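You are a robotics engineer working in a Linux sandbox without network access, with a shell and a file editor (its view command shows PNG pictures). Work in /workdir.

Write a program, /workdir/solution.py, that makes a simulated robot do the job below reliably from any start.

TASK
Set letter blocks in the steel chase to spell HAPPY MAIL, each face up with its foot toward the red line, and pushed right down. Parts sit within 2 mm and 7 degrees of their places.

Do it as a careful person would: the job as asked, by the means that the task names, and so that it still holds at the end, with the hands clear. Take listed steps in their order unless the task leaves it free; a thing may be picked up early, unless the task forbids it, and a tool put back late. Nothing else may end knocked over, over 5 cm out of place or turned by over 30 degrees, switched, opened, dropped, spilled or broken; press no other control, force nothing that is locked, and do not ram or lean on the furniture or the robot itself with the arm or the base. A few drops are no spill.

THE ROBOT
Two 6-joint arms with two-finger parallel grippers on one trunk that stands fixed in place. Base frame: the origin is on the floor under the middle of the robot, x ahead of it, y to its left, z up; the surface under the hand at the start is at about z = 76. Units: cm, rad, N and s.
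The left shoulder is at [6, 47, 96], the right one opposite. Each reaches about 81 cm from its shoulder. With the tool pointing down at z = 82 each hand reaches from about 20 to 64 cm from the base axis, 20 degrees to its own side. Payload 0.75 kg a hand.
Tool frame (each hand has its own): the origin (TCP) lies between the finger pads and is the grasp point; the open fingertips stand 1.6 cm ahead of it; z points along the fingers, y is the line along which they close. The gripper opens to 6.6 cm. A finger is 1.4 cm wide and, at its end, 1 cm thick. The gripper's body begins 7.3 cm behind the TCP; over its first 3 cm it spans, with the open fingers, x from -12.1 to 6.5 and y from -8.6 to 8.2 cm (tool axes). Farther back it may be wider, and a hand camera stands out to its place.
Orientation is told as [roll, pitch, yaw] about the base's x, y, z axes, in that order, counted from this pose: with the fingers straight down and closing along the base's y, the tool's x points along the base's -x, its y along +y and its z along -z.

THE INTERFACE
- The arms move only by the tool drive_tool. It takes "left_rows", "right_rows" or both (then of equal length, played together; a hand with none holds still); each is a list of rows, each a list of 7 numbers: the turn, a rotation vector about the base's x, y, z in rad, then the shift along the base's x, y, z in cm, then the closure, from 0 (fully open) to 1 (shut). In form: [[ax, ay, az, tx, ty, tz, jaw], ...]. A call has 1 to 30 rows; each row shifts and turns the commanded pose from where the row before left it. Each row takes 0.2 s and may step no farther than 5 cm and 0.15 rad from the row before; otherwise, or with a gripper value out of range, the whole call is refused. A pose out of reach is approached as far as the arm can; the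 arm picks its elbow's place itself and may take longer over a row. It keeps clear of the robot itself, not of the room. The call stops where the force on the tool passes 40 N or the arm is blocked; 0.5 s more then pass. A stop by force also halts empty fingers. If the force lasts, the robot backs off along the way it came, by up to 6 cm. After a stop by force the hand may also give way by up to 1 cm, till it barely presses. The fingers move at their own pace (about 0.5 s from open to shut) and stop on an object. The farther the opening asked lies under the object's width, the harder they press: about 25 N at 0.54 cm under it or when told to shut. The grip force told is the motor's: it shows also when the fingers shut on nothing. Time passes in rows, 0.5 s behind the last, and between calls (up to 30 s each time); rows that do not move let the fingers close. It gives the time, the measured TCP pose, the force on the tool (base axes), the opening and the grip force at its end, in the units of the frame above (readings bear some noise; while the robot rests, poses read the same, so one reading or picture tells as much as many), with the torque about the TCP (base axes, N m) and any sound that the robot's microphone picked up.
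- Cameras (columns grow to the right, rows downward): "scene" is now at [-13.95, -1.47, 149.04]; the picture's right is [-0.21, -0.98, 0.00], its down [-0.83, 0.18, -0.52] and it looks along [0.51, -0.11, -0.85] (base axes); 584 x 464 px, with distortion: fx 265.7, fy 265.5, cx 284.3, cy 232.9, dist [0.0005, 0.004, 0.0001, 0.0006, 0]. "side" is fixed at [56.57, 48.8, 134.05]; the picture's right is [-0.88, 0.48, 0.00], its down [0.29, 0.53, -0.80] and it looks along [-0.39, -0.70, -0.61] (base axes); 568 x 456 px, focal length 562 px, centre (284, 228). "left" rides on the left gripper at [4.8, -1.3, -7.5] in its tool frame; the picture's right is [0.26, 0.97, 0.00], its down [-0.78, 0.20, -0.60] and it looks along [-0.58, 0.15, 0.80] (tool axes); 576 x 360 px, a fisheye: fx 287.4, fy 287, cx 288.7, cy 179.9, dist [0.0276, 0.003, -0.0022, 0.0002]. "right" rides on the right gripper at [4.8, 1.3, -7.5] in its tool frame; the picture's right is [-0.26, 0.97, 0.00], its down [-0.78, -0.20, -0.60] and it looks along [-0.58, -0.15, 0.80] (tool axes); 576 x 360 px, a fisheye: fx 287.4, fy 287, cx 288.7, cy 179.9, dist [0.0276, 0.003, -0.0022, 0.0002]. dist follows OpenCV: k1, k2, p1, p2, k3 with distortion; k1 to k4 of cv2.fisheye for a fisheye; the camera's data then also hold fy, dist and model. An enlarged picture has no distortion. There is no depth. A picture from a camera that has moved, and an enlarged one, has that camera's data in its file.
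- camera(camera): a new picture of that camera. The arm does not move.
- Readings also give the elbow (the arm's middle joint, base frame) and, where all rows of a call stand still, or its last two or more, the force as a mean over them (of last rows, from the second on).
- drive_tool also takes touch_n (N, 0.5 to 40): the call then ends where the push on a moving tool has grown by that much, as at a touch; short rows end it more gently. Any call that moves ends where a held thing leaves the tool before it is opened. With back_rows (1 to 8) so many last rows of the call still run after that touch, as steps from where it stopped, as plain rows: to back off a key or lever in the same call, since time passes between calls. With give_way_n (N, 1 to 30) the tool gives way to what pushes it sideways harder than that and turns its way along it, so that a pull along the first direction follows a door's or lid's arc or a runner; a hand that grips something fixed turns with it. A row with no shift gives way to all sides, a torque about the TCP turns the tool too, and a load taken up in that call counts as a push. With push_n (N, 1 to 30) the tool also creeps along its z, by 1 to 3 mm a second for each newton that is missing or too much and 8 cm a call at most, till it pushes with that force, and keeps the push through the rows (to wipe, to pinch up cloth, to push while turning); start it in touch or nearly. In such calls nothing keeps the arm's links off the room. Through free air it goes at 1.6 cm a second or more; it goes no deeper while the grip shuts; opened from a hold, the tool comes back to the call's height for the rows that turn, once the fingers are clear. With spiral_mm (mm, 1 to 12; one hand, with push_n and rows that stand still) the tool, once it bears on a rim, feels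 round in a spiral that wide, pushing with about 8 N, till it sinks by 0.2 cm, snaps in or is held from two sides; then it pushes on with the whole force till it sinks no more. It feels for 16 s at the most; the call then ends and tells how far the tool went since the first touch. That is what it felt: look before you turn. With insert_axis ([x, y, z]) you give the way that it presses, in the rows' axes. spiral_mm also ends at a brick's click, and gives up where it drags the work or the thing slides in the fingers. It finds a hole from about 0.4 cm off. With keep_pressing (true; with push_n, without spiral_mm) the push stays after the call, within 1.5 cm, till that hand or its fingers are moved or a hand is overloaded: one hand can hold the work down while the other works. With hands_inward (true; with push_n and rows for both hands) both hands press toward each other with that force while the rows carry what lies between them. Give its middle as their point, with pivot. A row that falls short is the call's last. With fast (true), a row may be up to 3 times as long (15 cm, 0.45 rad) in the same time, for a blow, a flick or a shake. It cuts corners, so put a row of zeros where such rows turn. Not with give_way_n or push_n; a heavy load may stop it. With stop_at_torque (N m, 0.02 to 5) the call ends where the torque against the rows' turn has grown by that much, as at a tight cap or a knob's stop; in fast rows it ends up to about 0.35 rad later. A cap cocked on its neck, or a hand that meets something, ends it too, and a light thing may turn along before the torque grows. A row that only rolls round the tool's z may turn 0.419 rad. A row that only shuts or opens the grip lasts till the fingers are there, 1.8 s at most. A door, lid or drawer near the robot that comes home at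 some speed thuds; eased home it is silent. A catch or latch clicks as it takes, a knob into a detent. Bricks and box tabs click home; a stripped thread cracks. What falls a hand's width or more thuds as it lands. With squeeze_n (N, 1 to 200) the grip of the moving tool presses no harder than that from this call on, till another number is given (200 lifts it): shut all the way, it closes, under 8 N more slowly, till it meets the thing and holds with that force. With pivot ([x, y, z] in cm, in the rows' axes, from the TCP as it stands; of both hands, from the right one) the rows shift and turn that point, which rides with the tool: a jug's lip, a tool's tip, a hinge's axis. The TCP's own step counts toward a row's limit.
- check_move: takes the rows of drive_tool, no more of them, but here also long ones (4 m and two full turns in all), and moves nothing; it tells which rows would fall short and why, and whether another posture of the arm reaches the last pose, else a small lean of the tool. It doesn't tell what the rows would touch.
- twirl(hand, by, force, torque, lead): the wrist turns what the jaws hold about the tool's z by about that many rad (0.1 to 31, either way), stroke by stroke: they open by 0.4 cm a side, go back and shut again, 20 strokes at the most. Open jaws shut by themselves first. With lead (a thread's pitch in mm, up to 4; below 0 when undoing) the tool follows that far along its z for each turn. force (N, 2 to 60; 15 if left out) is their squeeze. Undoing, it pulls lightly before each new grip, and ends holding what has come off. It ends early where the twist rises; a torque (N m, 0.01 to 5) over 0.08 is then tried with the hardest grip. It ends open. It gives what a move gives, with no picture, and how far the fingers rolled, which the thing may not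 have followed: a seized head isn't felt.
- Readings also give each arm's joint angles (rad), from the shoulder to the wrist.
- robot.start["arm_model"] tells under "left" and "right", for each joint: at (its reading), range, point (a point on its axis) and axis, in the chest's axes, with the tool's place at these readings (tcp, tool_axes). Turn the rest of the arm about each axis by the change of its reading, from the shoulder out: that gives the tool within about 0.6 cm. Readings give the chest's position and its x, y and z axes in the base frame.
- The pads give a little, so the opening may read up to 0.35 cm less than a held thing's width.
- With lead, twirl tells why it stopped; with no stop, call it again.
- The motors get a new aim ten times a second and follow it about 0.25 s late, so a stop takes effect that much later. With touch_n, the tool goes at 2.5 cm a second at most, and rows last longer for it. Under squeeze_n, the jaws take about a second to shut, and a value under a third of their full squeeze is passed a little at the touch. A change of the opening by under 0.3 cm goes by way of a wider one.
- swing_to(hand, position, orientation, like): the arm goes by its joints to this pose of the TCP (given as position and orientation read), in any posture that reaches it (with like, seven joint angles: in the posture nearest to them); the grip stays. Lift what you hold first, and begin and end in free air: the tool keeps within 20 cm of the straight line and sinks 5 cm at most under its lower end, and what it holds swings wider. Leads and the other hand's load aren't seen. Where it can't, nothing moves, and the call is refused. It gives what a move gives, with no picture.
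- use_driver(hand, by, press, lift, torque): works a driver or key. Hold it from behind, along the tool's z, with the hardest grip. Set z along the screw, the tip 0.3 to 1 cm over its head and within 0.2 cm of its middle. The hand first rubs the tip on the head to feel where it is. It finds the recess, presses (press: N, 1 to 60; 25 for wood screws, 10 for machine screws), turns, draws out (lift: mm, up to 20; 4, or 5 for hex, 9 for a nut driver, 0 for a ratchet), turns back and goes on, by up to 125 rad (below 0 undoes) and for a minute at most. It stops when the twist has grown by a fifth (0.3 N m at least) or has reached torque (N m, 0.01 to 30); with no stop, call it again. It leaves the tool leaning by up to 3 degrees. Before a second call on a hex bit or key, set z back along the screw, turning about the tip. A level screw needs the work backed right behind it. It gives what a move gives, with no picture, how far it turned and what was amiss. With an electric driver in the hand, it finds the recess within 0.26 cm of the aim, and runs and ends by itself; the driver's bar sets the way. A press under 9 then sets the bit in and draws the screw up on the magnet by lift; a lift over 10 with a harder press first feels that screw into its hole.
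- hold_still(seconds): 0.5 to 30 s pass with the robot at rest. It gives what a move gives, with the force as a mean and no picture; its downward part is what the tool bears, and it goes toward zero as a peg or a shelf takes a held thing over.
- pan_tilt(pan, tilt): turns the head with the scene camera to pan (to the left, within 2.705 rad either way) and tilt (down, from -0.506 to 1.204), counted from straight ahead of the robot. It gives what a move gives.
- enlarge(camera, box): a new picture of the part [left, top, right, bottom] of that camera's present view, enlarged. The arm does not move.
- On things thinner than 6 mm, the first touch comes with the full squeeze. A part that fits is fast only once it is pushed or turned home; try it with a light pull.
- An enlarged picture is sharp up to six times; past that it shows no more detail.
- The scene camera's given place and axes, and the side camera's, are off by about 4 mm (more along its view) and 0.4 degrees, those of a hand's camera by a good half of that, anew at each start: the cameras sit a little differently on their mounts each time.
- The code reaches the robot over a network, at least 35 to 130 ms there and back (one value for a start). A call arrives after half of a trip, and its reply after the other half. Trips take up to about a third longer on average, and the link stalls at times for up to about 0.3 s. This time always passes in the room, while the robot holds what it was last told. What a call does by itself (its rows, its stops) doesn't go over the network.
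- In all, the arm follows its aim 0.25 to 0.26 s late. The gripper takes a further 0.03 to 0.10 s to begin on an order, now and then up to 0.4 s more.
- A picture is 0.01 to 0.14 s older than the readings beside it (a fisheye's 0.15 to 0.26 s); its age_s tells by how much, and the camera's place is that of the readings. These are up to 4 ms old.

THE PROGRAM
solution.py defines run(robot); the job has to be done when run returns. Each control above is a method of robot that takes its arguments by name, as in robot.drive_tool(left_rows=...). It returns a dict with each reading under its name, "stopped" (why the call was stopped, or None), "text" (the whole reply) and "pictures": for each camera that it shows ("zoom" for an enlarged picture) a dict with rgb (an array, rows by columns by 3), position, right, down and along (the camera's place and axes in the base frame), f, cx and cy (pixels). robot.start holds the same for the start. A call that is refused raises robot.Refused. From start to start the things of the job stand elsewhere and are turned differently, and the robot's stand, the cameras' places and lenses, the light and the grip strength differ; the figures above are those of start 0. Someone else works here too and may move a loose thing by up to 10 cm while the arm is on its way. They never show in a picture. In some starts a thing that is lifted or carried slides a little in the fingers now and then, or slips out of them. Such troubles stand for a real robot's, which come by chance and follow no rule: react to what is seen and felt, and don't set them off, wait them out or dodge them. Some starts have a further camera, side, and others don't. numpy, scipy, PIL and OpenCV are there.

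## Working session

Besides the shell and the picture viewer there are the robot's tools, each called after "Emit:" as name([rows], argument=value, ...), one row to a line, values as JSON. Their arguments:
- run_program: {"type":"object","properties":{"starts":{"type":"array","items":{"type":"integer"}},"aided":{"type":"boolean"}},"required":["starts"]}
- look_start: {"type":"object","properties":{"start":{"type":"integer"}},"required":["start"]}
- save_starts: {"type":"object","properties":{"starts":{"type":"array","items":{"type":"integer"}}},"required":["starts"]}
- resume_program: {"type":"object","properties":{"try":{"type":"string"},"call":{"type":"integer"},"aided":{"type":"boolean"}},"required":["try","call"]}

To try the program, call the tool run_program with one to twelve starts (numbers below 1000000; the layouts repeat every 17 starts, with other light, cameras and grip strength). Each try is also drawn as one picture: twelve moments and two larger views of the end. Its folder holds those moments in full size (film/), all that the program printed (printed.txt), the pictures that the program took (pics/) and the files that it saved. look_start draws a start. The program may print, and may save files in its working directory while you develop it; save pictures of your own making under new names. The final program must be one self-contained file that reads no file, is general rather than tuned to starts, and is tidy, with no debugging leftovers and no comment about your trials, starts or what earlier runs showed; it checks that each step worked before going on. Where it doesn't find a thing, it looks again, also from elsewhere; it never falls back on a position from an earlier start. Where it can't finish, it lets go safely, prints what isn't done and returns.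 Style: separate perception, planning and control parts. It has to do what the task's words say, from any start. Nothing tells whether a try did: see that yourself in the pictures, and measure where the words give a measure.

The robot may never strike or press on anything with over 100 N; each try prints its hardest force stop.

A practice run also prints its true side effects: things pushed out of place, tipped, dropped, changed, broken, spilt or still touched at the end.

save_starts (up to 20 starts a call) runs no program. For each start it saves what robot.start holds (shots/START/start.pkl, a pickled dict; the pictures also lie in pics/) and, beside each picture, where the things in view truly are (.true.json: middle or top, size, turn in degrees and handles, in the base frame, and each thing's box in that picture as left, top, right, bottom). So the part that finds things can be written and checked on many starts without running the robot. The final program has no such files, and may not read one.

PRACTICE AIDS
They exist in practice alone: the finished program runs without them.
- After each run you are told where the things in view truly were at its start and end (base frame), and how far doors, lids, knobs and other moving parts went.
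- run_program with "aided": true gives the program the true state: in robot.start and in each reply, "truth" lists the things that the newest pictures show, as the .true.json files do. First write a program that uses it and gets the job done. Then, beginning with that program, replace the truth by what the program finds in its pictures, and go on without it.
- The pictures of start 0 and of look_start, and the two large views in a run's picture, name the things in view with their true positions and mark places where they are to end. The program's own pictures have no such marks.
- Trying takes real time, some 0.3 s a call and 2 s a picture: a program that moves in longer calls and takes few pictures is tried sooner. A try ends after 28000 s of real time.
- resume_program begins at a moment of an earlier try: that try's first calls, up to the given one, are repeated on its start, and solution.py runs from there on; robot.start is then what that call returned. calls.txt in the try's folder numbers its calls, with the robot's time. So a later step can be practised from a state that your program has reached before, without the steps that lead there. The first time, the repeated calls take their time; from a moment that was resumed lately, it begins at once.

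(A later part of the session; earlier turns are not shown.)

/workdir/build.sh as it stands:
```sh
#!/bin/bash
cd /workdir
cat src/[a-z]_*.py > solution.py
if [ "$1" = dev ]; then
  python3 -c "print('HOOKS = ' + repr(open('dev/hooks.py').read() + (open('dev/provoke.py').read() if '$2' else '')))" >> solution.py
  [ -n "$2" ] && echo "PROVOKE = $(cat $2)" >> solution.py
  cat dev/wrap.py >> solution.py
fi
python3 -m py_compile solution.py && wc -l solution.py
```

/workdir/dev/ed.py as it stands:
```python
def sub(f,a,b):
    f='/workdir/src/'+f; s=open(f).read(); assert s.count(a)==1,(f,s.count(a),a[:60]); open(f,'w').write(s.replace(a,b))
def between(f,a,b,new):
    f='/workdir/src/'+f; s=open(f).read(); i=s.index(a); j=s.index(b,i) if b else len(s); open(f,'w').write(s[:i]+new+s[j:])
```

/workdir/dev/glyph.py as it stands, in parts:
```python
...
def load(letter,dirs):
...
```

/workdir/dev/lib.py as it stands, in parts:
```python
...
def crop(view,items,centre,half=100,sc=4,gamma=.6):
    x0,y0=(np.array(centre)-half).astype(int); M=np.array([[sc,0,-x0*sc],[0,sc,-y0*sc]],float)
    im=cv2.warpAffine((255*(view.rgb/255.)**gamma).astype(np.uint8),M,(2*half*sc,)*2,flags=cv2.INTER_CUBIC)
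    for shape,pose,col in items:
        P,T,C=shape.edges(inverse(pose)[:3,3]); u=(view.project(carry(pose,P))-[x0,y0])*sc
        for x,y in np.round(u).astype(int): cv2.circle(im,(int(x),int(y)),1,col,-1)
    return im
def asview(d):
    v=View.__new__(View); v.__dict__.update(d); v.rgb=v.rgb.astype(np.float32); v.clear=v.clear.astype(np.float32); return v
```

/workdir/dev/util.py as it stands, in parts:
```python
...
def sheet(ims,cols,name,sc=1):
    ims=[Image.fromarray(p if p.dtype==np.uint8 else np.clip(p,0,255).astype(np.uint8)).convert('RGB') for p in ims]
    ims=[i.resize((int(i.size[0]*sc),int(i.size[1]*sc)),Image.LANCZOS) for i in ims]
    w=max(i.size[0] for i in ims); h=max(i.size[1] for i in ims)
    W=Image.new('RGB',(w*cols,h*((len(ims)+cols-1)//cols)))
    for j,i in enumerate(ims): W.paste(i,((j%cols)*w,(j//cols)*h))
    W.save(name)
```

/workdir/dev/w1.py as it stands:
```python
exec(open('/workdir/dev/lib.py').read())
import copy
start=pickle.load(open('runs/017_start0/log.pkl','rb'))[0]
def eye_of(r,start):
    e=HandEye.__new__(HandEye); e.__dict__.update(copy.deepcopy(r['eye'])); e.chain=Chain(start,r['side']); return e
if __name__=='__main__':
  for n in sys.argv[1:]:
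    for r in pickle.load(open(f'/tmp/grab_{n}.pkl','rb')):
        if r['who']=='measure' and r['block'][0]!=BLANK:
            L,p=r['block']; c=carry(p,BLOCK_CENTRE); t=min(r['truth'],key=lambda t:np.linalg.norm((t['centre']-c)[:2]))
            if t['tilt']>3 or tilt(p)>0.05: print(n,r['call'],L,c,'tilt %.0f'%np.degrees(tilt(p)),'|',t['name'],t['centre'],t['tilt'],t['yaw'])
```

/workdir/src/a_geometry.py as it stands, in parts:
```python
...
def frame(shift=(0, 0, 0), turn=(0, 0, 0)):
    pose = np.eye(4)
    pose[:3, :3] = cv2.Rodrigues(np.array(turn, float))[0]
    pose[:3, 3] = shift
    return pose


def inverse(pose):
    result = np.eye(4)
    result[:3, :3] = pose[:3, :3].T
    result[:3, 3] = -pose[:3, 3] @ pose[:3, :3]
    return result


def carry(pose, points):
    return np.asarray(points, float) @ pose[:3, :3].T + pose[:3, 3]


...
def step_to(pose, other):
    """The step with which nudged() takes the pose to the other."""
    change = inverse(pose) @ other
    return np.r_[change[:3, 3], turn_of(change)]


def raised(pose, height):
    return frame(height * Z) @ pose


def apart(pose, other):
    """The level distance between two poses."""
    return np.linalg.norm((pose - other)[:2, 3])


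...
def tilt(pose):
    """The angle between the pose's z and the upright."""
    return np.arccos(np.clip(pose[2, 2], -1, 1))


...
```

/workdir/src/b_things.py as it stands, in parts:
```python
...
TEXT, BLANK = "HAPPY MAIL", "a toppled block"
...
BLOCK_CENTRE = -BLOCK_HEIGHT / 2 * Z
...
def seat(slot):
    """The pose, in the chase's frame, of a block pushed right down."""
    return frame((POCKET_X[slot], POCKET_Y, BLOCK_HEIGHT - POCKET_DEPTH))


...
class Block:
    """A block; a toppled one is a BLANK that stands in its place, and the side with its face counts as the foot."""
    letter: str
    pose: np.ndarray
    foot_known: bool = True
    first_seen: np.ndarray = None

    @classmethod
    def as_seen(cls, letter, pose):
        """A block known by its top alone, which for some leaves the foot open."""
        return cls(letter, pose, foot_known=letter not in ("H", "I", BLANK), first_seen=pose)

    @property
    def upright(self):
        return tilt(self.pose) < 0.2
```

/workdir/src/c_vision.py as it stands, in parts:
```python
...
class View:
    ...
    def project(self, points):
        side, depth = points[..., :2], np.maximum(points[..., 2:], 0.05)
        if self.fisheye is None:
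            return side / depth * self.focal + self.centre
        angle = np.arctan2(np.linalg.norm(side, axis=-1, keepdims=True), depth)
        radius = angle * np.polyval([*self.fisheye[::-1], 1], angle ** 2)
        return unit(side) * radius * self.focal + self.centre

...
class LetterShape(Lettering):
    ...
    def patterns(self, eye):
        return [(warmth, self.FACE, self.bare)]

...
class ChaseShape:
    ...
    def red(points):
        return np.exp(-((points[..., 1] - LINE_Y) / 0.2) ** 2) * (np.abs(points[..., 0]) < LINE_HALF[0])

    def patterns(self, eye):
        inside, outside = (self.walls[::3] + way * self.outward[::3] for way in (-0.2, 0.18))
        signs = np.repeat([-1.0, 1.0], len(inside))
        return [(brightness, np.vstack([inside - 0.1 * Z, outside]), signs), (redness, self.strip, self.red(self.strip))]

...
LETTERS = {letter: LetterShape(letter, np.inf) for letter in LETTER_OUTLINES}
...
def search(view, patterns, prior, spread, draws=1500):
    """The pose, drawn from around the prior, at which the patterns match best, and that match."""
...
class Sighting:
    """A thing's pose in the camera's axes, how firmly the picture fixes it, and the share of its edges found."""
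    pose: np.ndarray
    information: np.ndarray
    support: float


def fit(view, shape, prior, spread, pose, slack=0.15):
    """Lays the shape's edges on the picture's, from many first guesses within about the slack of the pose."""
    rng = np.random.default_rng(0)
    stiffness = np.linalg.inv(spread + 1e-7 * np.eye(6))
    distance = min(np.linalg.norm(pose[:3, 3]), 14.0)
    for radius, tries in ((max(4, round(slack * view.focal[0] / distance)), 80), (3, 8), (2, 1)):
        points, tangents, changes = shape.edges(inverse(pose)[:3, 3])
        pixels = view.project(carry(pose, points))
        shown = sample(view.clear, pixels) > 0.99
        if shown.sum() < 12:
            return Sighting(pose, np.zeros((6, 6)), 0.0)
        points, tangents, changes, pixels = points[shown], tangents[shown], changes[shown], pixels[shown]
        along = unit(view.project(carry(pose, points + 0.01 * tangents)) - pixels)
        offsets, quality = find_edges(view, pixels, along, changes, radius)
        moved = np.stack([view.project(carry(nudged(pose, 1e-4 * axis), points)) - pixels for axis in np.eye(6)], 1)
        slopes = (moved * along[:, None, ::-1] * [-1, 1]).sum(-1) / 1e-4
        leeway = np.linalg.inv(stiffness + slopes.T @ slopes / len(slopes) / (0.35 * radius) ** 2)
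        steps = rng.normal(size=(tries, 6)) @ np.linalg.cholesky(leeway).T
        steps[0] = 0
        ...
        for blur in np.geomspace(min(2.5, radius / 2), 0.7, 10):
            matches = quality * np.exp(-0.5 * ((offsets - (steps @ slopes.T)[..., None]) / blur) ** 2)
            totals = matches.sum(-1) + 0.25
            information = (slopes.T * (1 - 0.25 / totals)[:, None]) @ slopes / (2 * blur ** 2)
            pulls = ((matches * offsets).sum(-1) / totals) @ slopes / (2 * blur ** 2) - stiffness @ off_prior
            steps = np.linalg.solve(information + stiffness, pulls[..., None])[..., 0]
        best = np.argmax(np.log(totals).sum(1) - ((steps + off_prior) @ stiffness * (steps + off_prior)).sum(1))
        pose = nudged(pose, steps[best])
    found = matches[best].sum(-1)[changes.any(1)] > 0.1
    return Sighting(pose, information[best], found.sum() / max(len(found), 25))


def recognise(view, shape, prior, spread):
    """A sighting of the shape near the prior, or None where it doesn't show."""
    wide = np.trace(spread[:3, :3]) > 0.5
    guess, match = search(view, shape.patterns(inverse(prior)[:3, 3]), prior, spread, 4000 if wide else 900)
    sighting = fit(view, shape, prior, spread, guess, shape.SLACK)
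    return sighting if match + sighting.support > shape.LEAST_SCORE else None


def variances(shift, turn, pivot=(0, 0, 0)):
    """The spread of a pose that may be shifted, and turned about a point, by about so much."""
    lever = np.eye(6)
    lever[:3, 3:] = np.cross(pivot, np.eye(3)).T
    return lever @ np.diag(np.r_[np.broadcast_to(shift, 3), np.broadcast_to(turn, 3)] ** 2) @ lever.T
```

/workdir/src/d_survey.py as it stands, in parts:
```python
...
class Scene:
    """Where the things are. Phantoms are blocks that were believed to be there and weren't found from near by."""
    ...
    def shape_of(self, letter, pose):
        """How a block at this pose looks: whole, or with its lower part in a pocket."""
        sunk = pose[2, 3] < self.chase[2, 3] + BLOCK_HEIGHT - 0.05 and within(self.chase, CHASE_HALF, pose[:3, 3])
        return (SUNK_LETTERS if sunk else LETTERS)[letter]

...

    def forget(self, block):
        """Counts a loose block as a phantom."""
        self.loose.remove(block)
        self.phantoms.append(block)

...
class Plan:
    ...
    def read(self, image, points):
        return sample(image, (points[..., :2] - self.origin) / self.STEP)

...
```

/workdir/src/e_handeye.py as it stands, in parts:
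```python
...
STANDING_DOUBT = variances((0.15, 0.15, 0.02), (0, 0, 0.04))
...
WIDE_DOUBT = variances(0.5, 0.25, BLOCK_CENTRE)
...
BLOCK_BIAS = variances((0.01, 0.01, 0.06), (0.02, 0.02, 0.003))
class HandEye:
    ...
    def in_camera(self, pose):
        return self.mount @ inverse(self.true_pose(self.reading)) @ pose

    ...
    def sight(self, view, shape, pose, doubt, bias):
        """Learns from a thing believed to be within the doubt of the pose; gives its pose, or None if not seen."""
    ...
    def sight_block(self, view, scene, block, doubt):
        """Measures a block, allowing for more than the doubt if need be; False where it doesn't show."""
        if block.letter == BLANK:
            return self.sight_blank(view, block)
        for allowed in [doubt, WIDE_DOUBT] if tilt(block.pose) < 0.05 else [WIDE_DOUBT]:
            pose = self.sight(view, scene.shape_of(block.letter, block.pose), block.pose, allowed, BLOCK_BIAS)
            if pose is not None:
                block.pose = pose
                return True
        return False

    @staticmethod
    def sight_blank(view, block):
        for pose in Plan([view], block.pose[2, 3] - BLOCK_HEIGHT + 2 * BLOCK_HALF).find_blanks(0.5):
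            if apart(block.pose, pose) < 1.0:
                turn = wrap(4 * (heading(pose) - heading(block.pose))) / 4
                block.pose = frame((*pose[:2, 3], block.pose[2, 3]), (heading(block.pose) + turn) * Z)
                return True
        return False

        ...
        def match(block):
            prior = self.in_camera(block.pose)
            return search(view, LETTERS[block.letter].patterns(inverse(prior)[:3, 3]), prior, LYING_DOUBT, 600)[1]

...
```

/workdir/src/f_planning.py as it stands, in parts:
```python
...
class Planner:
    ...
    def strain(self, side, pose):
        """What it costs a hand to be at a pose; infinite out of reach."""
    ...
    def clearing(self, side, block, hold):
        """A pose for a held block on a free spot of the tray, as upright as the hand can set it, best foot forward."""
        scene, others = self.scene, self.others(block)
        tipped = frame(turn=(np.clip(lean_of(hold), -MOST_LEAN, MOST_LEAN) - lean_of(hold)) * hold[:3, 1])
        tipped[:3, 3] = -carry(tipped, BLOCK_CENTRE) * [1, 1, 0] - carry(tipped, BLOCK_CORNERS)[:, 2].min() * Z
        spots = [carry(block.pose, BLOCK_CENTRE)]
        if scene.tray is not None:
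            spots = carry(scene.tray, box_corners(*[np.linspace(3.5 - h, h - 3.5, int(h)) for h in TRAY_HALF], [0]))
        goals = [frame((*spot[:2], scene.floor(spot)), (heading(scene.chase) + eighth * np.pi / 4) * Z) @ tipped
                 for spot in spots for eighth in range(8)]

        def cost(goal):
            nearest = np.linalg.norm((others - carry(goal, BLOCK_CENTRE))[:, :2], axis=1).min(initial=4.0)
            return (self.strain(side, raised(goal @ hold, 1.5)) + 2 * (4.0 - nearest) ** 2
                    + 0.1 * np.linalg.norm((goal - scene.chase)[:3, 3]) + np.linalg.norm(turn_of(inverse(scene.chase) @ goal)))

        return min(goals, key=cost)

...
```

```bash
cd /workdir; cat runs/01[789]*/printed.txt | sort | uniq -c | sort -rn | head -30; grep -n -A3 "^\[678\]\|^\[682\]" runs/019_start14/diag.txt | grep fit | cut -c1-200
```

```text
     44 Looking again: provoked
     20 Looking again: I is not where it was
     16 Looking again: it found no way there; nothing moved
      8 Looking again: not found: Y
      8 Looking again: P is not where it was
      5 Looking again: not found: A
      5 Looking again: a toppled block is not where it was
      4 Searching for H
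      4 Looking again: the fingers did not get down beside a toppled block
      4 Looking again: something is in the right hand's way
      4 HAPPY MAIL is set.
      3 The hands are not clear: it found no way there; nothing moved
      3 Looking again: a toppled block is not between the fingers
      2 Not set: A in place 8
      2 Not checked: H in place 1, A in place 2, P in place 3, P in place 4, Y in place 5, M in place 7, I in place 9, L in place 10
      2 Looking again: Y is not where it was
      1 Not set: Y in place 5
      1 Not set: P in place 4, A in place 8, I in place 9, L in place 10
      1 Not set: P in place 4, A in place 8
      1 Not set: H in place 1, P in place 4, M in place 7, I in place 9, L in place 10
      1 Not set: H in place 1, A in place 2, P in place 3, P in place 4, Y in place 5, M in place 7, A in place 8, I in place 9, L in place 10
      1 Not checked: H in place 1, A in place 2, P in place 3, Y in place 5, M in place 7, I in place 9, L in place 10
      1 Not checked: H in place 1, A in place 2, P in place 3, Y in place 5, M in place 7
      1 Not checked: H in place 1, A in place 2, P in place 3, P in place 4, M in place 7, A in place 8, I in place 9, L in place 10
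      1 Not checked: A in place 2, P in place 3, Y in place 5, A in place 8
      1 Looking again: the right hand was stopped: stopped in row 11 (right hand): the held thing left the tool; the commanded pose is now the measured one
      1 Looking again: the fingers did not get down beside Y
      1 Looking again: the fingers did not get down beside P
      1 Looking again: the fingers did not get down beside L
      1 Looking again: the fingers did not get down beside H
849:[678]    fit I match 0.45 sup 0.12 d [-6.16 -0.83 -0.1  -0.4   0.74  1.67] sd [2.24 2.24 1.22 1.21 1.21 2.33]
850:[678]    fit I match 0.98 sup 1.00 d [ -5.46   0.56  -5.82 -31.8   -1.98  19.58] sd [ 6.02  6.02  5.14 14.37 14.37 14.33]
856:[682]    fit I match 0.99 sup 1.00 d [ 0.98 -0.06 -3.23  3.13 -4.81  0.45] sd [ 6.03  6.    5.2  14.38 14.37 14.33]
```

```bash
cd /workdir; python3 - <<'E'
import re,glob,numpy as np
rows=[];nar=[]
for f in sorted(glob.glob('runs/01[5-9]*/diag.txt')):
    for l in open(f):
        m=re.match(r'\[(\d+)\]\s+fit ([A-Z]) match (\S+) sup (\S+) d \[(.*?)\] sd \[(.*?)\]',l)
        if m:
            sd=np.array(m[6].split(),float); d=np.array(m[5].split(),float)
            if sd[3]>13 and sd[5]>13: rows.append((float(m[3]),float(m[4]),m[2],f[5:-9],m[1],int(np.linalg.norm(d[:3])),int(np.linalg.norm(d[3:5]))))
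            elif abs(sd[3]-sd[4])<0.5 and sd[5]>2.2: nar.append((float(m[3]),float(m[4]),m[2],f[5:-9],m[1]))
rows.sort(reverse=True)
print(len(rows)); print('; '.join('%.2f %.2f %s %s:%s %dmm %d°'%(r[0],r[1],r[2],r[3].replace('start',''),*r[4:]) for r in rows if r[0]+r[1]>1.3))
ok=sorted(r for r in nar if r[0]+r[1]>1.42); print(len(ok),np.percentile([r[0] for r in ok],[1,3,10,50])); print(ok[:14])
E
```

```text
108
0.99 1.00 I 019_14:682 3mm 5°; 0.98 1.00 Y 017_0:927 5mm 6°; 0.98 1.00 I 019_14:678 7mm 31°; 0.89 0.66 I 019_39:332 5mm 11°; 0.89 0.62 I 019_39:419 5mm 11°; 0.88 0.98 H 017_0:113 0mm 0°; 0.88 0.96 H 017_0:108 11mm 16°; 0.88 0.82 P 019_5:613 16mm 40°; 0.88 0.56 H 017_0:152 24mm 20°; 0.87 0.54 I 019_39:536 7mm 6°; 0.87 0.46 I 017_0:1166 10mm 15°; 0.86 0.82 P 019_5:853 12mm 43°; 0.86 0.75 P 019_5:588 11mm 42°; 0.85 0.86 I 017_0:1131 11mm 28°; 0.85 0.80 P 019_5:672 14mm 42°; 0.85 0.75 P 019_5:746 9mm 43°; 0.85 0.46 I 017_0:1146 8mm 15°; 0.83 0.48 I 017_0:1121 14mm 21°; 0.82 0.84 I 019_39:300 12mm 19°; 0.82 0.77 Y 017_0:924 3mm 24°; 0.81 0.80 P 019_5:720 13mm 42°; 0.79 0.90 I 019_39:315 16mm 34°; 0.79 0.68 H 017_0:104 12mm 10°; 0.78 0.66 P 019_5:647 16mm 21°; 0.77 0.57 H 017_0:745 18mm 27°; 0.76 0.82 P 019_5:772 13mm 42°; 0.76 0.65 H 017_0:655 6mm 28°; 0.76 0.62 H 017_0:146 10mm 8°; 0.73 0.66 P 019_5:652 6mm 40°; 0.72 0.64 I 019_39:304 14mm 24°; 0.70 0.74 I 019_39:318 15mm 13°; 0.70 0.63 Y 017_0:914 8mm 3°; 0.68 0.66 Y 017_0:904 9mm 11°; 0.67 0.74 I 019_39:322 0mm 1°
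866 [0.86   0.9095 0.93   0.98  ]
[(0.46, 1.0, 'H', '017_start0', '425'), (0.77, 1.0, 'I', '019_start19', '518'), (0.78, 0.66, 'I', '019_start39', '722'), (0.79, 0.78, 'I', '019_start39', '919'), (0.8, 0.92, 'P', '019_start0', '119'), (0.84, 0.78, 'M', '019_start5', '336'), (0.85, 0.78, 'H', '017_start0', '627'), (0.85, 0.82, 'I', '019_start39', '593'), (0.86, 0.58, 'H', '017_start0', '198'), (0.86, 0.88, 'A', '019_start0', '433'), (0.86, 0.91, 'A', '018_start5', '187'), (0.86, 0.93, 'Y', '019_start14', '415'), (0.86, 0.98, 'H', '018_start5', '68'), (0.86, 1.0, 'L', '019_start5', '498')]
```

```bash
cd /workdir; python3 - <<'E'
exec(open('dev/ed.py').read())
sub('c_vision.py','''def variances(''','''def trace(view, shape, prior, spread):
    """Follows a block's likeness in stages from a poor guess; gives the pose at which it shows clearly, or None."""
    pose = prior
    for _ in range(4):
        guess, match = search(view, shape.patterns(inverse(pose)[:3, 3]), pose, spread, 4000)
        sighting, pose = fit(view, shape, pose, spread, guess, shape.SLACK), guess
        if np.linalg.norm(carry(sighting.pose, BLOCK_CENTRE) - carry(prior, BLOCK_CENTRE)) > 2.1:
            break
        if match + sighting.support > 1.78:
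            return sighting.pose
    return None


def variances(''')
between('e_handeye.py','        for allowed in [doubt','    @staticmethod','''        shape, prior = scene.shape_of(block.letter, block.pose), self.in_camera(block.pose)
        pose = self.sight(view, shape, block.pose, doubt, BLOCK_BIAS) if tilt(block.pose) < 0.05 else None
        if pose is None and (seen := trace(view, shape, prior, WIDE_DOUBT)) is not None:
            pose = block.pose @ inverse(prior) @ seen
        if pose is not None:
            block.pose = pose
        return pose is not None

''')
E
cat /tmp/g1.txt | tail -1; (python3 dev/grab.py runs/019_start5 620 > /tmp/g3.txt 2>&1 &) ; cat > dev/w2.py <<'E'
exec(open('/workdir/dev/w1.py').read().split('if __name__')[0])
for n in sys.argv[1:]:
    start=pickle.load(open(f'runs/{n}/log.pkl','rb'))[0]
    for r in pickle.load(open(f'/tmp/grab_{n}.pkl','rb')):
        if r['who']=='measure' and r['block'][0]!=BLANK:
            L,p=r['block']; c=carry(p,BLOCK_CENTRE); t=min(r['truth'],key=lambda t:np.linalg.norm((t['centre']-c)[:2]))
            if t['tilt']>3 or tilt(p)>0.05 or np.linalg.norm((t['centre']-c)[:2])>1.2:
                e=eye_of(r,start); v=asview(r['views'][0]); b=Block(L,p.copy()); t0=time.time()
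                ok=e.sight_block(v,Scene(r['chase'],r['tray']),b,STANDING_DOUBT)
                print(n,r['call'],L,c,'tilt %.0f'%np.degrees(tilt(p)),'|',t['name'][7],t['centre'],t['tilt'],'->',ok,carry(b.pose,BLOCK_CENTRE),'%.0f'%np.degrees(tilt(b.pose)),'%.1fs'%(time.time()-t0))
E
python3 dev/w2.py 019_start14; ls /tmp/grab_017_start0.pkl && python3 dev/w2.py 017_start0
```

```text
019_start14 678 I [ 29.351 -20.238  78.595] tilt 0 | i [29.8, -20.3, 78.0] 29 -> True [ 29.739 -20.31   77.706] 3 0.7s
019_start14 682 I [ 29.854 -19.93   78.215] tilt 31 | i [29.8, -20.3, 78.0] 29 -> True [ 29.68  -19.8    77.903] 28 0.3sls: cannot access '/tmp/grab_017_start0.pkl': No such file or directory
```

```bash
cd /workdir; cat > dev/w3.py <<'E'
exec(open('/workdir/dev/w1.py').read().split('if __name__')[0])
import inspect
src=open('/workdir/src/c_vision.py').read(); a=src.index('def fit('); b=src.index('def recognise')
exec(src[a:b].replace("    return Sighting(pose, information[best]","    global SIL; x=matches[best].sum(-1)[~changes.any(1)]; SIL=((x>0.1).mean(),x.mean(),len(x))\n    return Sighting(pose, information[best]"))
n=sys.argv[1]; start=pickle.load(open(f'runs/{n}/log.pkl','rb'))[0]; ims=[]
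for r in pickle.load(open(f'/tmp/grab_{n}.pkl','rb')):
    if r['who']=='measure' and str(r['call']) in sys.argv[2:]:
        L,p=r['block']; e=eye_of(r,start); v=asview(r['views'][0]); shape=LETTERS[L]; prior=pose=e.in_camera(p)
        for k in range(5):
            guess,match=search(v,shape.patterns(0),pose,WIDE_DOUBT,4000)
            s=fit(v,shape,pose,WIDE_DOUBT,guess,0.1); pose=guess
            w=p@inverse(prior)@s.pose
            print(r['call'],k,'%.2f %.2f'%(match,s.support),np.array(SIL),carry(w,BLOCK_CENTRE),'tilt %.0f'%np.degrees(tilt(w)))
            ims.append(crop(v,[(shape,s.pose,(0,255,0))],v.project(carry(s.pose,BLOCK_CENTRE)),110,1.5 and 1))
sheet(ims,5,sc=1.3)
E
python3 dev/w3.py 019_start14 678 682
```

```text
678 0 0.95 1.00 [ 0.606  0.243 66.   ] [ 29.739 -20.31   77.706] tilt 3
678 1 0.98 1.00 [ 0.545  0.261 66.   ] [ 29.815 -20.156  77.764] tilt 13
678 2 0.99 0.92 [ 0.545  0.32  66.   ] [ 29.821 -19.947  77.319] tilt 19
678 3 0.99 0.92 [ 0.561  0.329 66.   ] [ 29.836 -19.941  77.303] tilt 20
678 4 0.99 0.94 [ 0.591  0.335 66.   ] [ 29.804 -19.949  77.321] tilt 19
682 0 0.99 1.00 [ 1.     0.736 66.   ] [ 29.688 -19.8    77.92 ] tilt 29
682 1 0.99 1.00 [ 1.     0.736 66.   ] [ 29.688 -19.801  77.92 ] tilt 29
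682 2 0.99 1.00 [ 1.     0.729 66.   ] [ 29.688 -19.799  77.919] tilt 29
682 3 0.99 1.00 [ 0.864  0.57  66.   ] [ 29.649 -19.764  77.931] tilt 31
682 4 0.99 1.00 [ 0.894  0.583 66.   ] [ 29.655 -19.745  77.899] tilt 31
```

View /workdir/pics/a.png

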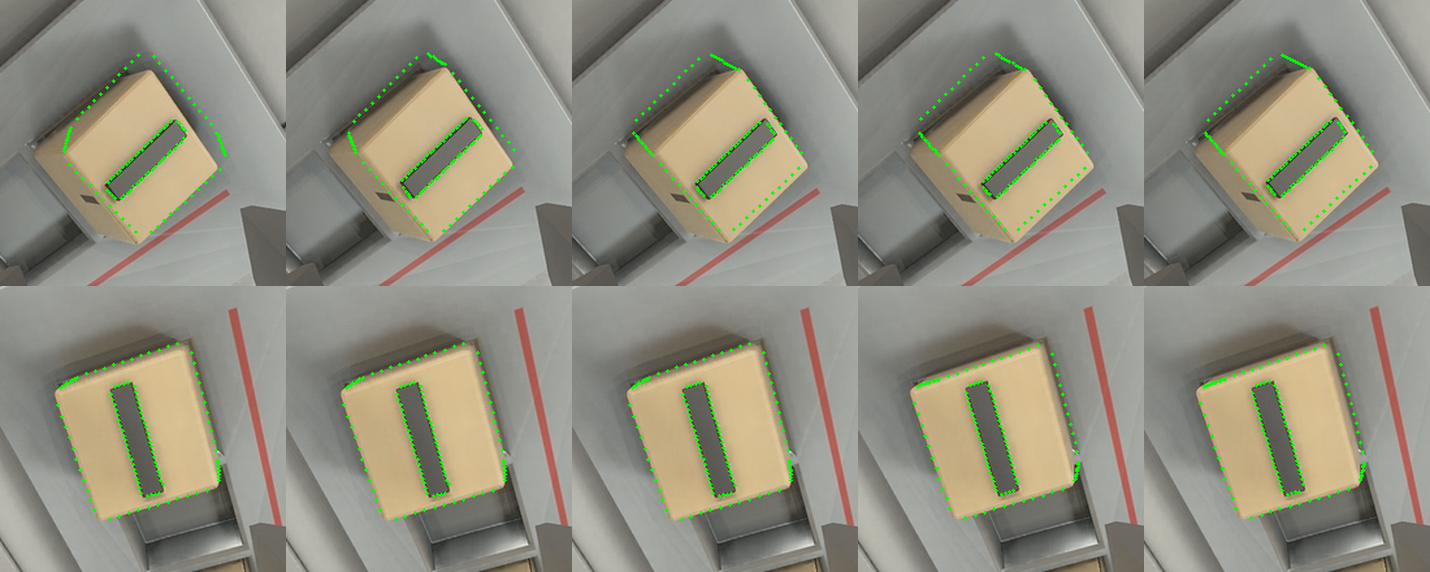

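```bash
cd /workdir; python3 - <<'E'
exec(open('dev/ed.py').read())
f='c_vision.py'
between(f,'def trace(','def variances(','''def trace(view, shape, prior, spread):
    """The pose of a block that may be tipped any way near the prior, or None where it doesn't show clearly."""
    sightings = []
    for turn in 0.5 * np.array([np.zeros(3), X, -X, Y, -Y]):
        pose = prior @ frame(BLOCK_CENTRE, turn) @ frame(-BLOCK_CENTRE)
        for _ in range(2):
            guess, match = search(view, shape.patterns(inverse(pose)[:3, 3]), pose, spread, 2500)
            sighting, pose = fit(view, shape, pose, spread, guess, shape.SLACK), guess
            near = np.linalg.norm(carry(sighting.pose - prior, BLOCK_CENTRE)) < 2.1
            if near and match + sighting.support > 1.75:
                sightings.append(sighting)
    return max(sightings, key=lambda s: s.likeness).pose if sightings else None


''')
between(f,'    """A thing\'s pose in the camera','def fit(','''    """A thing's pose in the camera's axes and how firmly the picture fixes it.

    The support is the share of its painted edges that were found, the likeness how well all its edges show.
    """
    pose: np.ndarray
    information: np.ndarray
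    support: float = 0.0
    likeness: float = 0.0


''')
sub(f,'Sighting(pose, np.zeros((6, 6)), 0.0)','Sighting(pose, np.zeros((6, 6)))')
sub(f,'''    found = matches[best].sum(-1)[changes.any(1)] > 0.1
    return Sighting(pose, information[best], found.sum() / max(len(found), 25))''','''    likeness = matches[best].sum(-1)
    found = likeness[changes.any(1)] > 0.1
    return Sighting(pose, information[best], found.sum() / max(len(found), 25), likeness.mean())''')
sub(f,'the share of its painted edges that were found','the share of its edges of known colours that were found')
sub(f,''' that were found, the likeness how well all its edges show.''',''' that were found; the likeness
    tells how well all its edges show.''')
E
python3 dev/w2.py 019_start14; ls /tmp/grab_017_start0.pkl && python3 dev/w2.py 017_start0
```

```text
019_start14 678 I [ 29.351 -20.238  78.595] tilt 0 | i [29.8, -20.3, 78.0] 29 -> True [ 29.785 -19.882  77.934] 29 3.0s
019_start14 682 I [ 29.854 -19.93   78.215] tilt 31 | i [29.8, -20.3, 78.0] 29 -> True [ 29.678 -19.805  77.907] 28 3.2sls: cannot access '/tmp/grab_017_start0.pkl': No such file or directory
```

```bash
cd /workdir; ./build.sh; awk 'length>120{print FILENAME":"FNR": "$0}' src/*.py; python3 -m pyflakes solution.py 2>&1 | head; python3 - <<'E'
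import ast,re
s=open('solution.py').read(); t=ast.parse(s)
names=set()
for n in ast.walk(t):
    if isinstance(n,(ast.FunctionDef,ast.ClassDef)): names.add(n.name)
    if isinstance(n,ast.Name) and isinstance(n.ctx,ast.Store): names.add(n.id)
    if isinstance(n,ast.Attribute) and isinstance(n.ctx,ast.Store): names.add(n.attr)
print([n for n in names if len(re.findall(r'\b'+n+r'\b',s))<2])
E
cat dev/provoke.py; cat dev/pv1.txt dev/pv2.txt; cat dev/wrap.py | head -50
```

```text
1782 solution.py
src/c_vision.py:183:         return [(brightness, np.vstack([inside - 0.1 * Z, outside]), signs), (redness, self.strip, self.red(self.strip))]
src/d_survey.py:46:         return (all(apart(block.pose, b.pose) > (0.5 if block.letter == BLANK != b.letter else 1.7) for b in self.blocks)
src/d_survey.py:200:                 points = (tried[:, 0] + 1j * tried[:, 1])[:, None] + np.outer(np.exp(1j * tried[:, 2]), face @ [1, 1j, 0])
src/d_survey.py:254:     scene.placed = {slot: Block(TEXT[slot], chase @ seat(slot), first_seen=chase @ seat(slot)) for slot in earlier.placed}
src/f_planning.py:194:                     + 0.1 * np.linalg.norm((goal - scene.chase)[:3, 3]) + np.linalg.norm(turn_of(inverse(scene.chase) @ goal)))
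python3.13: No module named pyflakes
[]
def provoke(say):
    """Development only: lets blocks go at chosen moments."""
    G=globals(); n={'t':0}; plan=PROVOKE
    ins=Job.insert
    def insert(j,arm,goal,opening):
        n['t']+=1; what=plan.get(n['t'])
        if what is None: return ins(j,arm,goal,opening)
        say('PROVOKE',what); mouth=raised(goal,POCKET_DEPTH)
        if what[0]=='drop':      # somewhere on the way
            arm.rise(TRAVEL_Z+.3); p=arm.pose; q=raised(mouth,2)@arm.hold
            p[:2,3]+=what[1]*(q-p)[:2,3]; arm.go(p)
        if what[0]=='onto':      # over the edge of the nearest other block
            arm.rise(TRAVEL_Z+.3); p=arm.pose; h=arm.held
            b=min((b for b in j.scene.loose if b is not arm.block),key=lambda b:np.linalg.norm((b.pose-h)[:2,3]))
            p[:2,3]+=(b.pose-h)[:2,3]-what[1]*unit((b.pose-h)[:2,3]); arm.go(p)
        if what[0] in('mouth','half'):
            arm.travel(raised(mouth,2)@arm.hold,TRAVEL_Z+.3); j.check_hold(arm); j.hover_over(arm,mouth@frame(what[1]),.04)
        arm.set_opening(3.4); arm.jaw=1.0; arm.play([])
        raise Setback('provoked')
    Job.insert=insert
provoke(say)
{1:('mouth',(0.3,0,0)),3:('onto',1.5),5:('mouth',(0,0.45,0)),7:('drop',0.6),9:('mouth',(0.55,0.1,0))}
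{2:('drop',0.2),4:('drop',0.75),7:('onto',1.4),10:('drop',0.95)}


# ---- development wrapper ----
_run = run
def run(robot):
    import pickle, time, traceback
    np.set_printoptions(precision=2, suppress=True, linewidth=220)
    calls = []; out = open('diag.txt', 'w')
    def say(*a): print('[%d]' % len(calls), *a, file=out, flush=True)
    def strip(r):
        r = dict(r); r['pictures'] = {k: {a: b for a, b in p.items() if a != 'rgb'} for k, p in r.get('pictures', {}).items()}; return r
    class Proxy:
        Refused = robot.Refused; start = robot.start
        def __getattr__(self, name):
            def call(**kw):
                r = getattr(robot, name)(**kw); calls.append((name, kw, strip(r)))
                if r.get('stopped'): say('STOP', r['stopped'], r['text'][:200])
                return r
            return call
    exec(HOOKS, globals(), {'say': say})
    try: _run(Proxy())
    except Exception: traceback.print_exc(); say(traceback.format_exc())
    finally: pickle.dump((strip(robot.start), calls), open('log.pkl', 'wb'))
```

```bash
cd /workdir; python3 - <<'E'
exec(open('dev/ed.py').read())
sub('b_things.py','''    first_seen: np.ndarray = None
''','''
    def __post_init__(self):
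        self.first_pose = self.pose
''')
sub('b_things.py',', first_seen=pose)',')')
f='d_survey.py'
sub(f,', first_seen=chase @ seat(slot))',')')
between(f,'        return (all(apart(block.pose, b.pose) > (0.5','    def forget','''        for other in self.blocks:
            if apart(block.pose, other.pose) < (0.5 if block.letter == BLANK != other.letter else 1.7):
                return False
        return all(apart(block.pose, other.first_pose) > 0.8 for other in self.phantoms if other.letter == block.letter)

''')
sub(f,'''                points = (tried[:, 0] + 1j * tried[:, 1])[:, None] + np.outer(np.exp(1j * tried[:, 2]), face @ [1, 1j, 0])
''','''                points = tried @ [[1], [1j], [0]] + np.outer(np.exp(1j * tried[:, 2]), face @ [1, 1j, 0])
''')
sub('c_vision.py','''        return [(brightness, np.vstack([inside - 0.1 * Z, outside]), signs), (redness, self.strip, self.red(self.strip))]''',
'''        return [(brightness, np.vstack([inside - 0.1 * Z, outside]), signs),
                (redness, self.strip, self.red(self.strip))]''')
between('f_planning.py','''            return (self.strain(side, raised(goal @ hold, 1.5)) + 2''','        return min(goals','''            way = step_to(scene.chase, goal)
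            return (self.strain(side, raised(goal @ hold, 1.5)) + 2 * (4.0 - nearest) ** 2
                    + 0.1 * np.linalg.norm(way[:3]) + np.linalg.norm(way[3:]))

''')
E
./build.sh dev dev/pv2.txt; awk 'length>120{print FILENAME":"FNR": "$0}' src/*.py; cat /tmp/g1.txt /tmp/g3.txt | grep runs; timeout 200 python3 dev/h1.py runs/019_start0 | head -3
```

```text
1813 solution.py
019_start0 6 placed 0 0 spare EORST lost 
019_start0 69 placed 1 1 spare EORST lost 
019_start0 114 placed 2 2 spare EORST lost P ?@33.5,-9.2(p 0.7 z77.0) ?@37.1,-1.3(p 1.5 z77.6)Traceback (most recent call last):
  File "/workdir/dev/h1.py", line 20, in <module>
    print(d[5:],i,'placed',len(e.placed),len(s.placed),'spare',''.join(sorted(b.letter for b in s.loose if b.letter in 'ETROS')),'lost',''.join(s.lost_letters),*out,flush=True); views=[];T={}
    ~~~~~^^^^^^^^^^^^^^^^^^^^^^^^^^^^^^^^^^^^^^^^^^^^^^^^^^^^^^^^^^^^^^^^^^^^^^^^^^^^^^^^^^^^^^^^^^^^^^^^^^^^^^^^^^^^^^^^^^^^^^^^^^^^^^^^^^^^^^^^^^^^^^^^^^^^^^^^^^^^^^^^^^^^^^^
BrokenPipeError: [Errno 32] Broken pipe
Exception ignored on flushing sys.stdout:
BrokenPipeError: [Errno 32] Broken pipe
```

```bash
cd /workdir; for i in $(seq 56); do [ -f /tmp/grab_017_start0.pkl -a -f /tmp/grab_019_start5.pkl ] && break; sleep 10; done; tail -n2 /tmp/g1.txt /tmp/g3.txt
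```

```text
==> /tmp/g1.txt <==

==> /tmp/g3.txt <==
Looking again: P is not where it was
runs/019_start5 35 620 862
```

```bash
cd /workdir; pkill -f "grab.py runs/017"; python3 dev/w2.py 019_start5
```

```text
019_start5 17 H [49.08   2.84  77.565] tilt 0 | h [48.1, 3.6, 77.6] 0 -> True [48.969  2.861 77.564] 0 0.2s
019_start5 68 A [48.6   22.    77.565] tilt 0 | a [47.5, 22.5, 77.6] 0 -> True [48.46  21.903 77.564] 0 0.1s
019_start5 588 P [44.16   5.36  77.565] tilt 0 | p [43.7, 8.9, 77.4] 90 -> True [44.465  6.141 77.28 ] 41 1.9s
019_start5 594 P [44.43   5.659 78.15 ] tilt 42 | p [43.7, 8.9, 77.4] 90 -> False [44.43   5.659 78.15 ] 42 1.6s
019_start5 613 P [44.2    5.32  77.565] tilt 0 | p [43.7, 8.9, 77.4] 90 -> True [44.517  6.122 77.308] 40 1.9s
019_start5 619 P [44.478  6.014 77.372] tilt 40 | p [43.7, 8.9, 77.4] 90 -> False [44.478  6.014 77.372] 40 1.8s
```

Emit:
run_program(starts=[5,19,39], aided=true)

```text
start 5: the program ran to its end; ended at 1538 s after 791 calls; force stops 0; side effects: none; picture: runs/020_start5/film.png
truly, at the start (base frame, cm): letter h block middle [48.1, 3.6, 77.6], turned -10.0 degrees; letter a block middle [43.7, -6.9, 77.6], turned 175.0 degrees; letter p block middle [43.4, 9.5, 77.6], turned -2.0 degrees; letter p block middle [49.1, -6.8, 77.6], turned 100.0 degrees; letter y block middle [43.5, 4.0, 77.6], turned -100.0 degrees; letter m block middle [42.4, -13.7, 77.6], turned 54.0 degrees; letter a block middle [47.5, 22.5, 77.6], turned -117.0 degrees; letter i block middle [48.6, 14.9, 77.6], turned -89.0 degrees; letter l block middle [43.1, 20.0, 77.6], turned -81.0 degrees; steel chase middle [34.2, 1.0, 76.7], turned -90.0 degrees; letter e block middle [43.6, -1.2, 77.6], turned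 -77.0 degrees; letter r block middle [49.0, -1.5, 77.6], turned -99.0 degrees; type tray middle [46.2, 4.0, 76.5], turned -89.0 degrees; letter t block middle [49.2, -12.0, 77.6], turned -79.0 degrees; letter s block middle [48.8, 9.4, 77.6], turned -99.0 degrees; letter o block middle [43.2, 14.8, 77.6], turned -94.0 degrees
truly, at the end (base frame, cm): letter h block middle [34.8, 12.0, 77.7], turned -90.0 degrees; letter a block middle [34.8, -5.1, 77.7], turned -90.0 degrees; letter p block middle [34.8, 4.6, 77.7], turned -90.0 degrees; letter p block middle [34.8, 7.1, 77.7], turned -91.0 degrees; letter y block middle [34.8, 2.2, 77.7], turned -90.0 degrees; letter m block middle [34.8, -2.7, 77.7], turned -90.0 degrees; letter a block middle [34.8, 9.5, 77.7], turned -90.0 degrees; letter i block middle [34.8, -7.6, 77.7], turned -90.0 degrees; letter l block middle [34.8, -10.0, 77.7], turned -90.0 degrees; letter o block middle [43.3, 14.8, 77.6], turned -94.0 degrees; patterned paper strip middle [64.9, -35.2, 76.1]; black card strip middle [62.3, -27.5, 76.0]
Looking again: provoked
Looking again: provoked
Looking again: provoked
Looking again: provoked
HAPPY MAIL is set.

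start 19: the program ran to its end; ended at 1579 s after 866 calls; force stops 0; side effects: none; picture: runs/020_start19/film.png
truly, at the start (base frame, cm): letter h block middle [49.3, -4.0, 77.6], turned -95.0 degrees; letter a block middle [43.9, -14.9, 77.6], turned 174.0 degrees; letter p block middle [43.3, 0.2, 77.6], turned 12.0 degrees; letter p block middle [49.3, -14.9, 77.6], turned 99.0 degrees; letter y block middle [43.9, -4.0, 77.6], turned -101.0 degrees; letter m block middle [32.0, -23.7, 77.2], turned -22.0 degrees; letter a block middle [48.1, 13.7, 77.6], turned 38.0 degrees; letter i block middle [51.2, 7.0, 77.6], turned -113.0 degrees; letter l block middle [41.8, 14.7, 77.6], turned -9.0 degrees; steel chase middle [34.2, -4.0, 76.7], turned -90.0 degrees; letter e block middle [43.9, -9.2, 77.6], turned -78.0 degrees; letter r block middle [49.3, -9.6, 77.6], turned -100.0 degrees; type tray middle [46.6, -4.0, 76.5], turned -90.0 degrees; letter t block middle [49.3, -20.1, 77.6], turned -81.0 degrees; letter s block middle [49.3, 1.3, 77.6], turned -101.0 degrees; letter o block middle [43.9, 6.8, 77.6], turned -95.0 degrees
truly, at the end (base frame, cm): letter h block middle [34.8, 7.0, 77.7], turned -90.0 degrees; letter a block middle [34.8, -10.1, 77.7], turned -91.0 degrees; letter p block middle [34.8, 2.1, 77.7], turned -90.0 degrees; letter p block middle [34.8, -0.3, 77.7], turned -90.0 degrees; letter y block middle [50.1, -0.8, 77.6], turned -175.0 degrees; letter m block middle [34.8, -7.6, 77.7], turned -90.0 degrees; letter a block middle [34.8, 4.5, 77.7], turned -90.0 degrees; letter i block middle [34.8, -15.1, 77.9], turned -180.0 degrees; letter l block middle [43.6, -15.5, 77.6], turned -90.0 degrees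; letter t block middle [49.5, -20.0, 77.6], turned -80.0 degrees; black card strip middle [62.3, -32.5, 76.0]; patterned paper strip middle [64.9, -40.2, 76.1]
Looking again: H is not where it was
Looking again: provoked
Looking again: provoked
Looking again: provoked
Looking again: provoked
Looking again: something is in the right hand's way
Looking again: something is in the right hand's way
Looking again: something is in the right hand's way
Looking again: something is in the right hand's way
Looking again: something is in the right hand's way
Looking again: something is in the right hand's way
Looking again: something is in the right hand's way
Looking again: something is in the right hand's way
Looking again: something is in the right hand's way
Looking again: something is in the right hand's way
Looking again: something is in the right hand's way
Not set: Y in place 5, I in place 9, L in place 10
Not checked: H in place 1, A in place 2, P in place 3, P in place 4, M in place 7, A in place 8

start 39: the program ran to its end; ended at 1489 s after 878 calls; force stops 0; side effects: none; picture: runs/020_start39/film.png
truly, at the start (base frame, cm): letter h block middle [48.1, 3.6, 77.6], turned -10.0 degrees; letter a block middle [43.7, -6.9, 77.6], turned 175.0 degrees; letter p block middle [43.4, 9.6, 77.6], turned -2.0 degrees; letter p block middle [49.1, -6.8, 77.6], turned 100.0 degrees; letter y block middle [43.5, 4.0, 77.6], turned -100.0 degrees; letter m block middle [42.4, -13.6, 77.6], turned 54.0 degrees; letter a block middle [47.5, 22.5, 77.6], turned -117.0 degrees; letter i block middle [48.6, 14.9, 77.6], turned -89.0 degrees; letter l block middle [43.1, 20.1, 77.6], turned -81.0 degrees; steel chase middle [34.2, 1.0, 76.7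], turned -90.0 degrees; letter e block middle [43.6, -1.2, 77.6], turned -77.0 degrees; letter r block middle [49.0, -1.4, 77.6], turned -99.0 degrees; type tray middle [46.2, 4.0, 76.5], turned -89.0 degrees; letter t block middle [49.2, -12.0, 77.6], turned -79.0 degrees; letter s block middle [48.8, 9.4, 77.6], turned -99.0 degrees; letter o block middle [43.2, 14.8, 77.6], turned -94.0 degrees
truly, at the end (base frame, cm): letter h block middle [34.8, 12.0, 77.7], turned -90.0 degrees; letter a block middle [34.8, -7.6, 77.9], turned -180.0 degrees; letter p block middle [34.8, 4.6, 77.7], turned -90.0 degrees; letter p block middle [34.8, 7.1, 77.7], turned -90.0 degrees; letter y block middle [34.8, 2.2, 77.7], turned -90.0 degrees; letter m block middle [34.8, -2.7, 77.7], turned -90.0 degrees; letter a block middle [34.8, 9.5, 77.7], turned -90.0 degrees; letter i block middle [43.3, 4.6, 77.6], turned -90.0 degrees; letter l block middle [43.2, 20.0, 77.6], turned -81.0 degrees; letter o block middle [43.3, 14.7, 77.6], turned -94.0 degrees; patterned paper strip middle [64.9, -35.2, 76.1]; black card strip middle [62.3, -27.5, 76.0]
Looking again: provoked
Looking again: provoked
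Looking again: provoked
Looking again: Y is not where it was
Looking again: provoked
Looking again: something is in the left hand's way
Looking again: something is in the left hand's way
Looking again: something is in the left hand's way
Looking again: something is in the left hand's way
Looking again: something is in the left hand's way
Looking again: something is in the left hand's way
Looking again: something is in the left hand's way
Looking again: something is in the left hand's way
Looking again: something is in the left hand's way
Looking again: something is in the left hand's way
Looking again: something is in the left hand's way
Not set: A in place 8, I in place 9, L in place 10
Not checked: H in place 1, A in place 2, P in place 3, P in place 4, Y in place 5, M in place 7
```

```bash
cd /workdir; n=$(grep -n "something is in" runs/020_start19/diag.txt | head -1 | cut -d: -f1); sed -n "$((n-30)),$((n+1))p" runs/020_start19/diag.txt | cut -c1-190; echo; n=$(grep -n "something is in" runs/020_start39/diag.txt | head -1 | cut -d: -f1); sed -n "$((n-24)),$((n+1))p" runs/020_start39/diag.txt | cut -c1-190
```

```text
[449]   opening 3.0 3.01
[450]     go l [32.31  0.44 82.83] off mm [ 0.02 -1.23  0.63] deg [-0.03 -0.19 -0.13] 
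[450] TRANSFER L right Grip(quarter=0, lean=np.float64(0.0), depth=1.05, opening=3.0) 9 0.0 [32.59  0.49 79.76]
[454]     go r [32.94  0.49 83.55] off mm [-0.17  0.14 -0.85] deg [0.16 0.16 0.02] 
[455]   opening 3.0 3.0
[456]    fit L match 0.98 sup 1.00 d [ 1.26 -0.1  -0.13  0.3   0.26 -0.08] sd [2.21 2.16 1.23 1.21 1.22 2.33]
[456]   block moved [ 0.59 -0.07 -0.    0.    0.   -0.08]
[457]     go r [33.    0.48 81.95] off mm [-0.61 -0.55 -1.27] deg [-0.21 -0.14  0.01] 
[457]   settled [-0.61 -0.55 -1.27]
[458]     go r [33.    0.48 80.45] off mm [-1.25 -2.16 -2.05] deg [-0.27  0.02  0.03] CONTACT
[459]     go r [33.    0.48 80.27] off mm [-0.54 -1.06 -0.88] deg [ 0.11 -0.   -0.06] 
[460]     go r [33.    0.48 80.27] off mm [-0.34 -0.75 -0.78] deg [0. 0. 0.] 
[461]     go r [33.    0.48 80.27] off mm [-0.24 -0.55 -0.68] deg [0. 0. 0.] 
[461]   settled [-0.24 -0.55 -1.43]
[462]   opening 0 1.88
[464]     go r [ 35.1  -14.53  83.53] off mm [-0.32 -0.88 -1.26] deg [0.05 0.21 0.13] 
[465]     go r [ 35.1  -14.53  82.2 ] off mm [ 0.59 -0.31  3.64] deg [ 0.21 -0.47 -0.22] 
[466]    fit L match 0.87 sup 1.00 d [-0.25 -0.03  0.75  0.35  0.35 -0.06] sd [2.09 0.62 2.   1.43 5.73 1.43]
[466]   hold change [-0.25 -0.03  0.75  0.35  0.35 -0.06]
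[466]    fit Chase match 0.62 sup 0.63 d [-0.36 -0.4   0.2   1.49 -0.14 -0.03] sd [1.45 1.72 1.69 1.49 0.6  0.39]
[466]   HELD L foot mm [ 0.44  1.41 23.72] tilt 1.0 depth 1.28
[467]     go r [ 35.11 -14.55  80.87] off mm [ 2.9   4.67 14.  ] deg [ 1.51 -1.06  0.07] 
[468]     go r [ 35.11 -14.55  80.93] off mm [ 2.88  4.77 13.09] deg [ 1.4  -1.17 -0.04] 
[469]     go r [ 35.11 -14.55  80.93] off mm [ 2.97  4.37 12.98] deg [ 1.28 -1.16 -0.03] 
[470]     go r [ 35.11 -14.55  80.93] off mm [ 2.97  4.27 12.88] deg [ 1.28 -1.17 -0.03] 
[471]     go r [ 35.11 -14.55  80.93] off mm [ 2.87  4.27 12.88] deg [ 1.28 -1.17 -0.03] 
[472]     go r [ 35.11 -14.55  80.93] off mm [ 2.97  4.37 12.78] deg [ 1.28 -1.17 -0.03] 
[473]     go r [ 35.11 -14.55  80.93] off mm [ 2.98  4.37 12.68] deg [ 1.28 -1.17 -0.03] 
[474]     go r [ 35.11 -14.55  80.93] off mm [ 2.97  4.47 12.68] deg [ 1.28 -1.16 -0.03] 
[475]     go r [ 35.11 -14.55  80.93] off mm [ 2.87  4.47 12.58] deg [ 1.28 -1.16 -0.03] 
[475] PRINT Looking again: something is in the right hand's way
[475] ASIDE L

[434]   opening 3.0 2.97
[435]    fit I match 0.99 sup 1.00 d [ 0.34 -1.39 -0.49 -0.04 -0.05  0.08] sd [2.13 2.14 1.21 1.21 1.2  2.33]
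[435]   block moved [ 0.17 -0.68 -0.01  0.    0.    0.08]
[436]     go l [48.68 16.36 80.88] off mm [-1.53 -0.14 -0.98] deg [-0.04 -0.09 -0.17] 
[437]     go l [48.68 16.36 80.78] off mm [ 0.77 -0.28 -1.05] deg [ 0.07  0.23 -0.14] 
[437]   settled [ 0.77 -0.28 -2.03]
[438]     go l [48.68 16.36 79.38] off mm [ 0.12 -0.68 -0.15] deg [-0.2   0.06 -0.19] CONTACT
[438]   settled [ 0.12 -0.68  0.85]
[439]   opening 0 1.85
[441]     go l [34.93 -6.33 83.53] off mm [-0.87  0.42 -0.17] deg [ 0.08 -0.16  0.12] 
[442]     go l [34.93 -6.33 82.35] off mm [-0.84  0.69 -0.26] deg [ 0.3   0.21 -0.04] 
[443]    fit I match 0.99 sup 1.00 d [ 0.28 -0.48 -0.51 -0.94 -0.11  0.24] sd [2.09 0.62 2.   1.43 5.73 1.43]
[443]   hold change [ 0.28 -0.48 -0.51 -0.94 -0.11  0.24]
[443]    fit Chase match 0.87 sup 0.79 d [-0.17  0.1  -0.55  0.04 -0.22 -0.02] sd [1.4  1.71 1.41 1.48 0.59 0.38]
[443]   HELD I foot mm [-0.27 -2.15 19.01] tilt 1.2 depth 0.86
[444]     go l [34.96 -6.3  81.15] off mm [-0.83 -3.91 10.75] deg [-0.91 -0.21 -0.42] 
[445]     go l [34.96 -6.3  81.21] off mm [-0.18 -4.53  9.95] deg [-1.14 -0.32 -0.35] 
[446]     go l [34.96 -6.3  81.21] off mm [ 0.24 -4.34  9.78] deg [-1.04 -0.34 -0.05] 
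[447]     go l [34.96 -6.3  81.21] off mm [ 0.44 -4.26  9.8 ] deg [-1.04 -0.45 -0.03] 
[448]     go l [34.96 -6.3  81.21] off mm [ 0.66 -3.96  9.53] deg [-0.93 -0.5  -0.01] 
[449]     go l [34.96 -6.3  81.21] off mm [ 0.37 -3.97  9.82] deg [-0.74 -0.33 -0.08] 
[450]     go l [34.96 -6.3  81.21] off mm [ 1.34 -4.54  9.59] deg [-1.06 -0.35  0.3 ] 
[451]     go l [34.96 -6.3  81.21] off mm [ 0.92 -3.61  9.84] deg [-1.18 -0.48 -0.39] 
[452]     go l [34.96 -6.3  81.21] off mm [ 2.38 -5.01  9.49] deg [-0.93 -0.35  0.22] 
[452] PRINT Looking again: something is in the left hand's way
[452] ASIDE I
```

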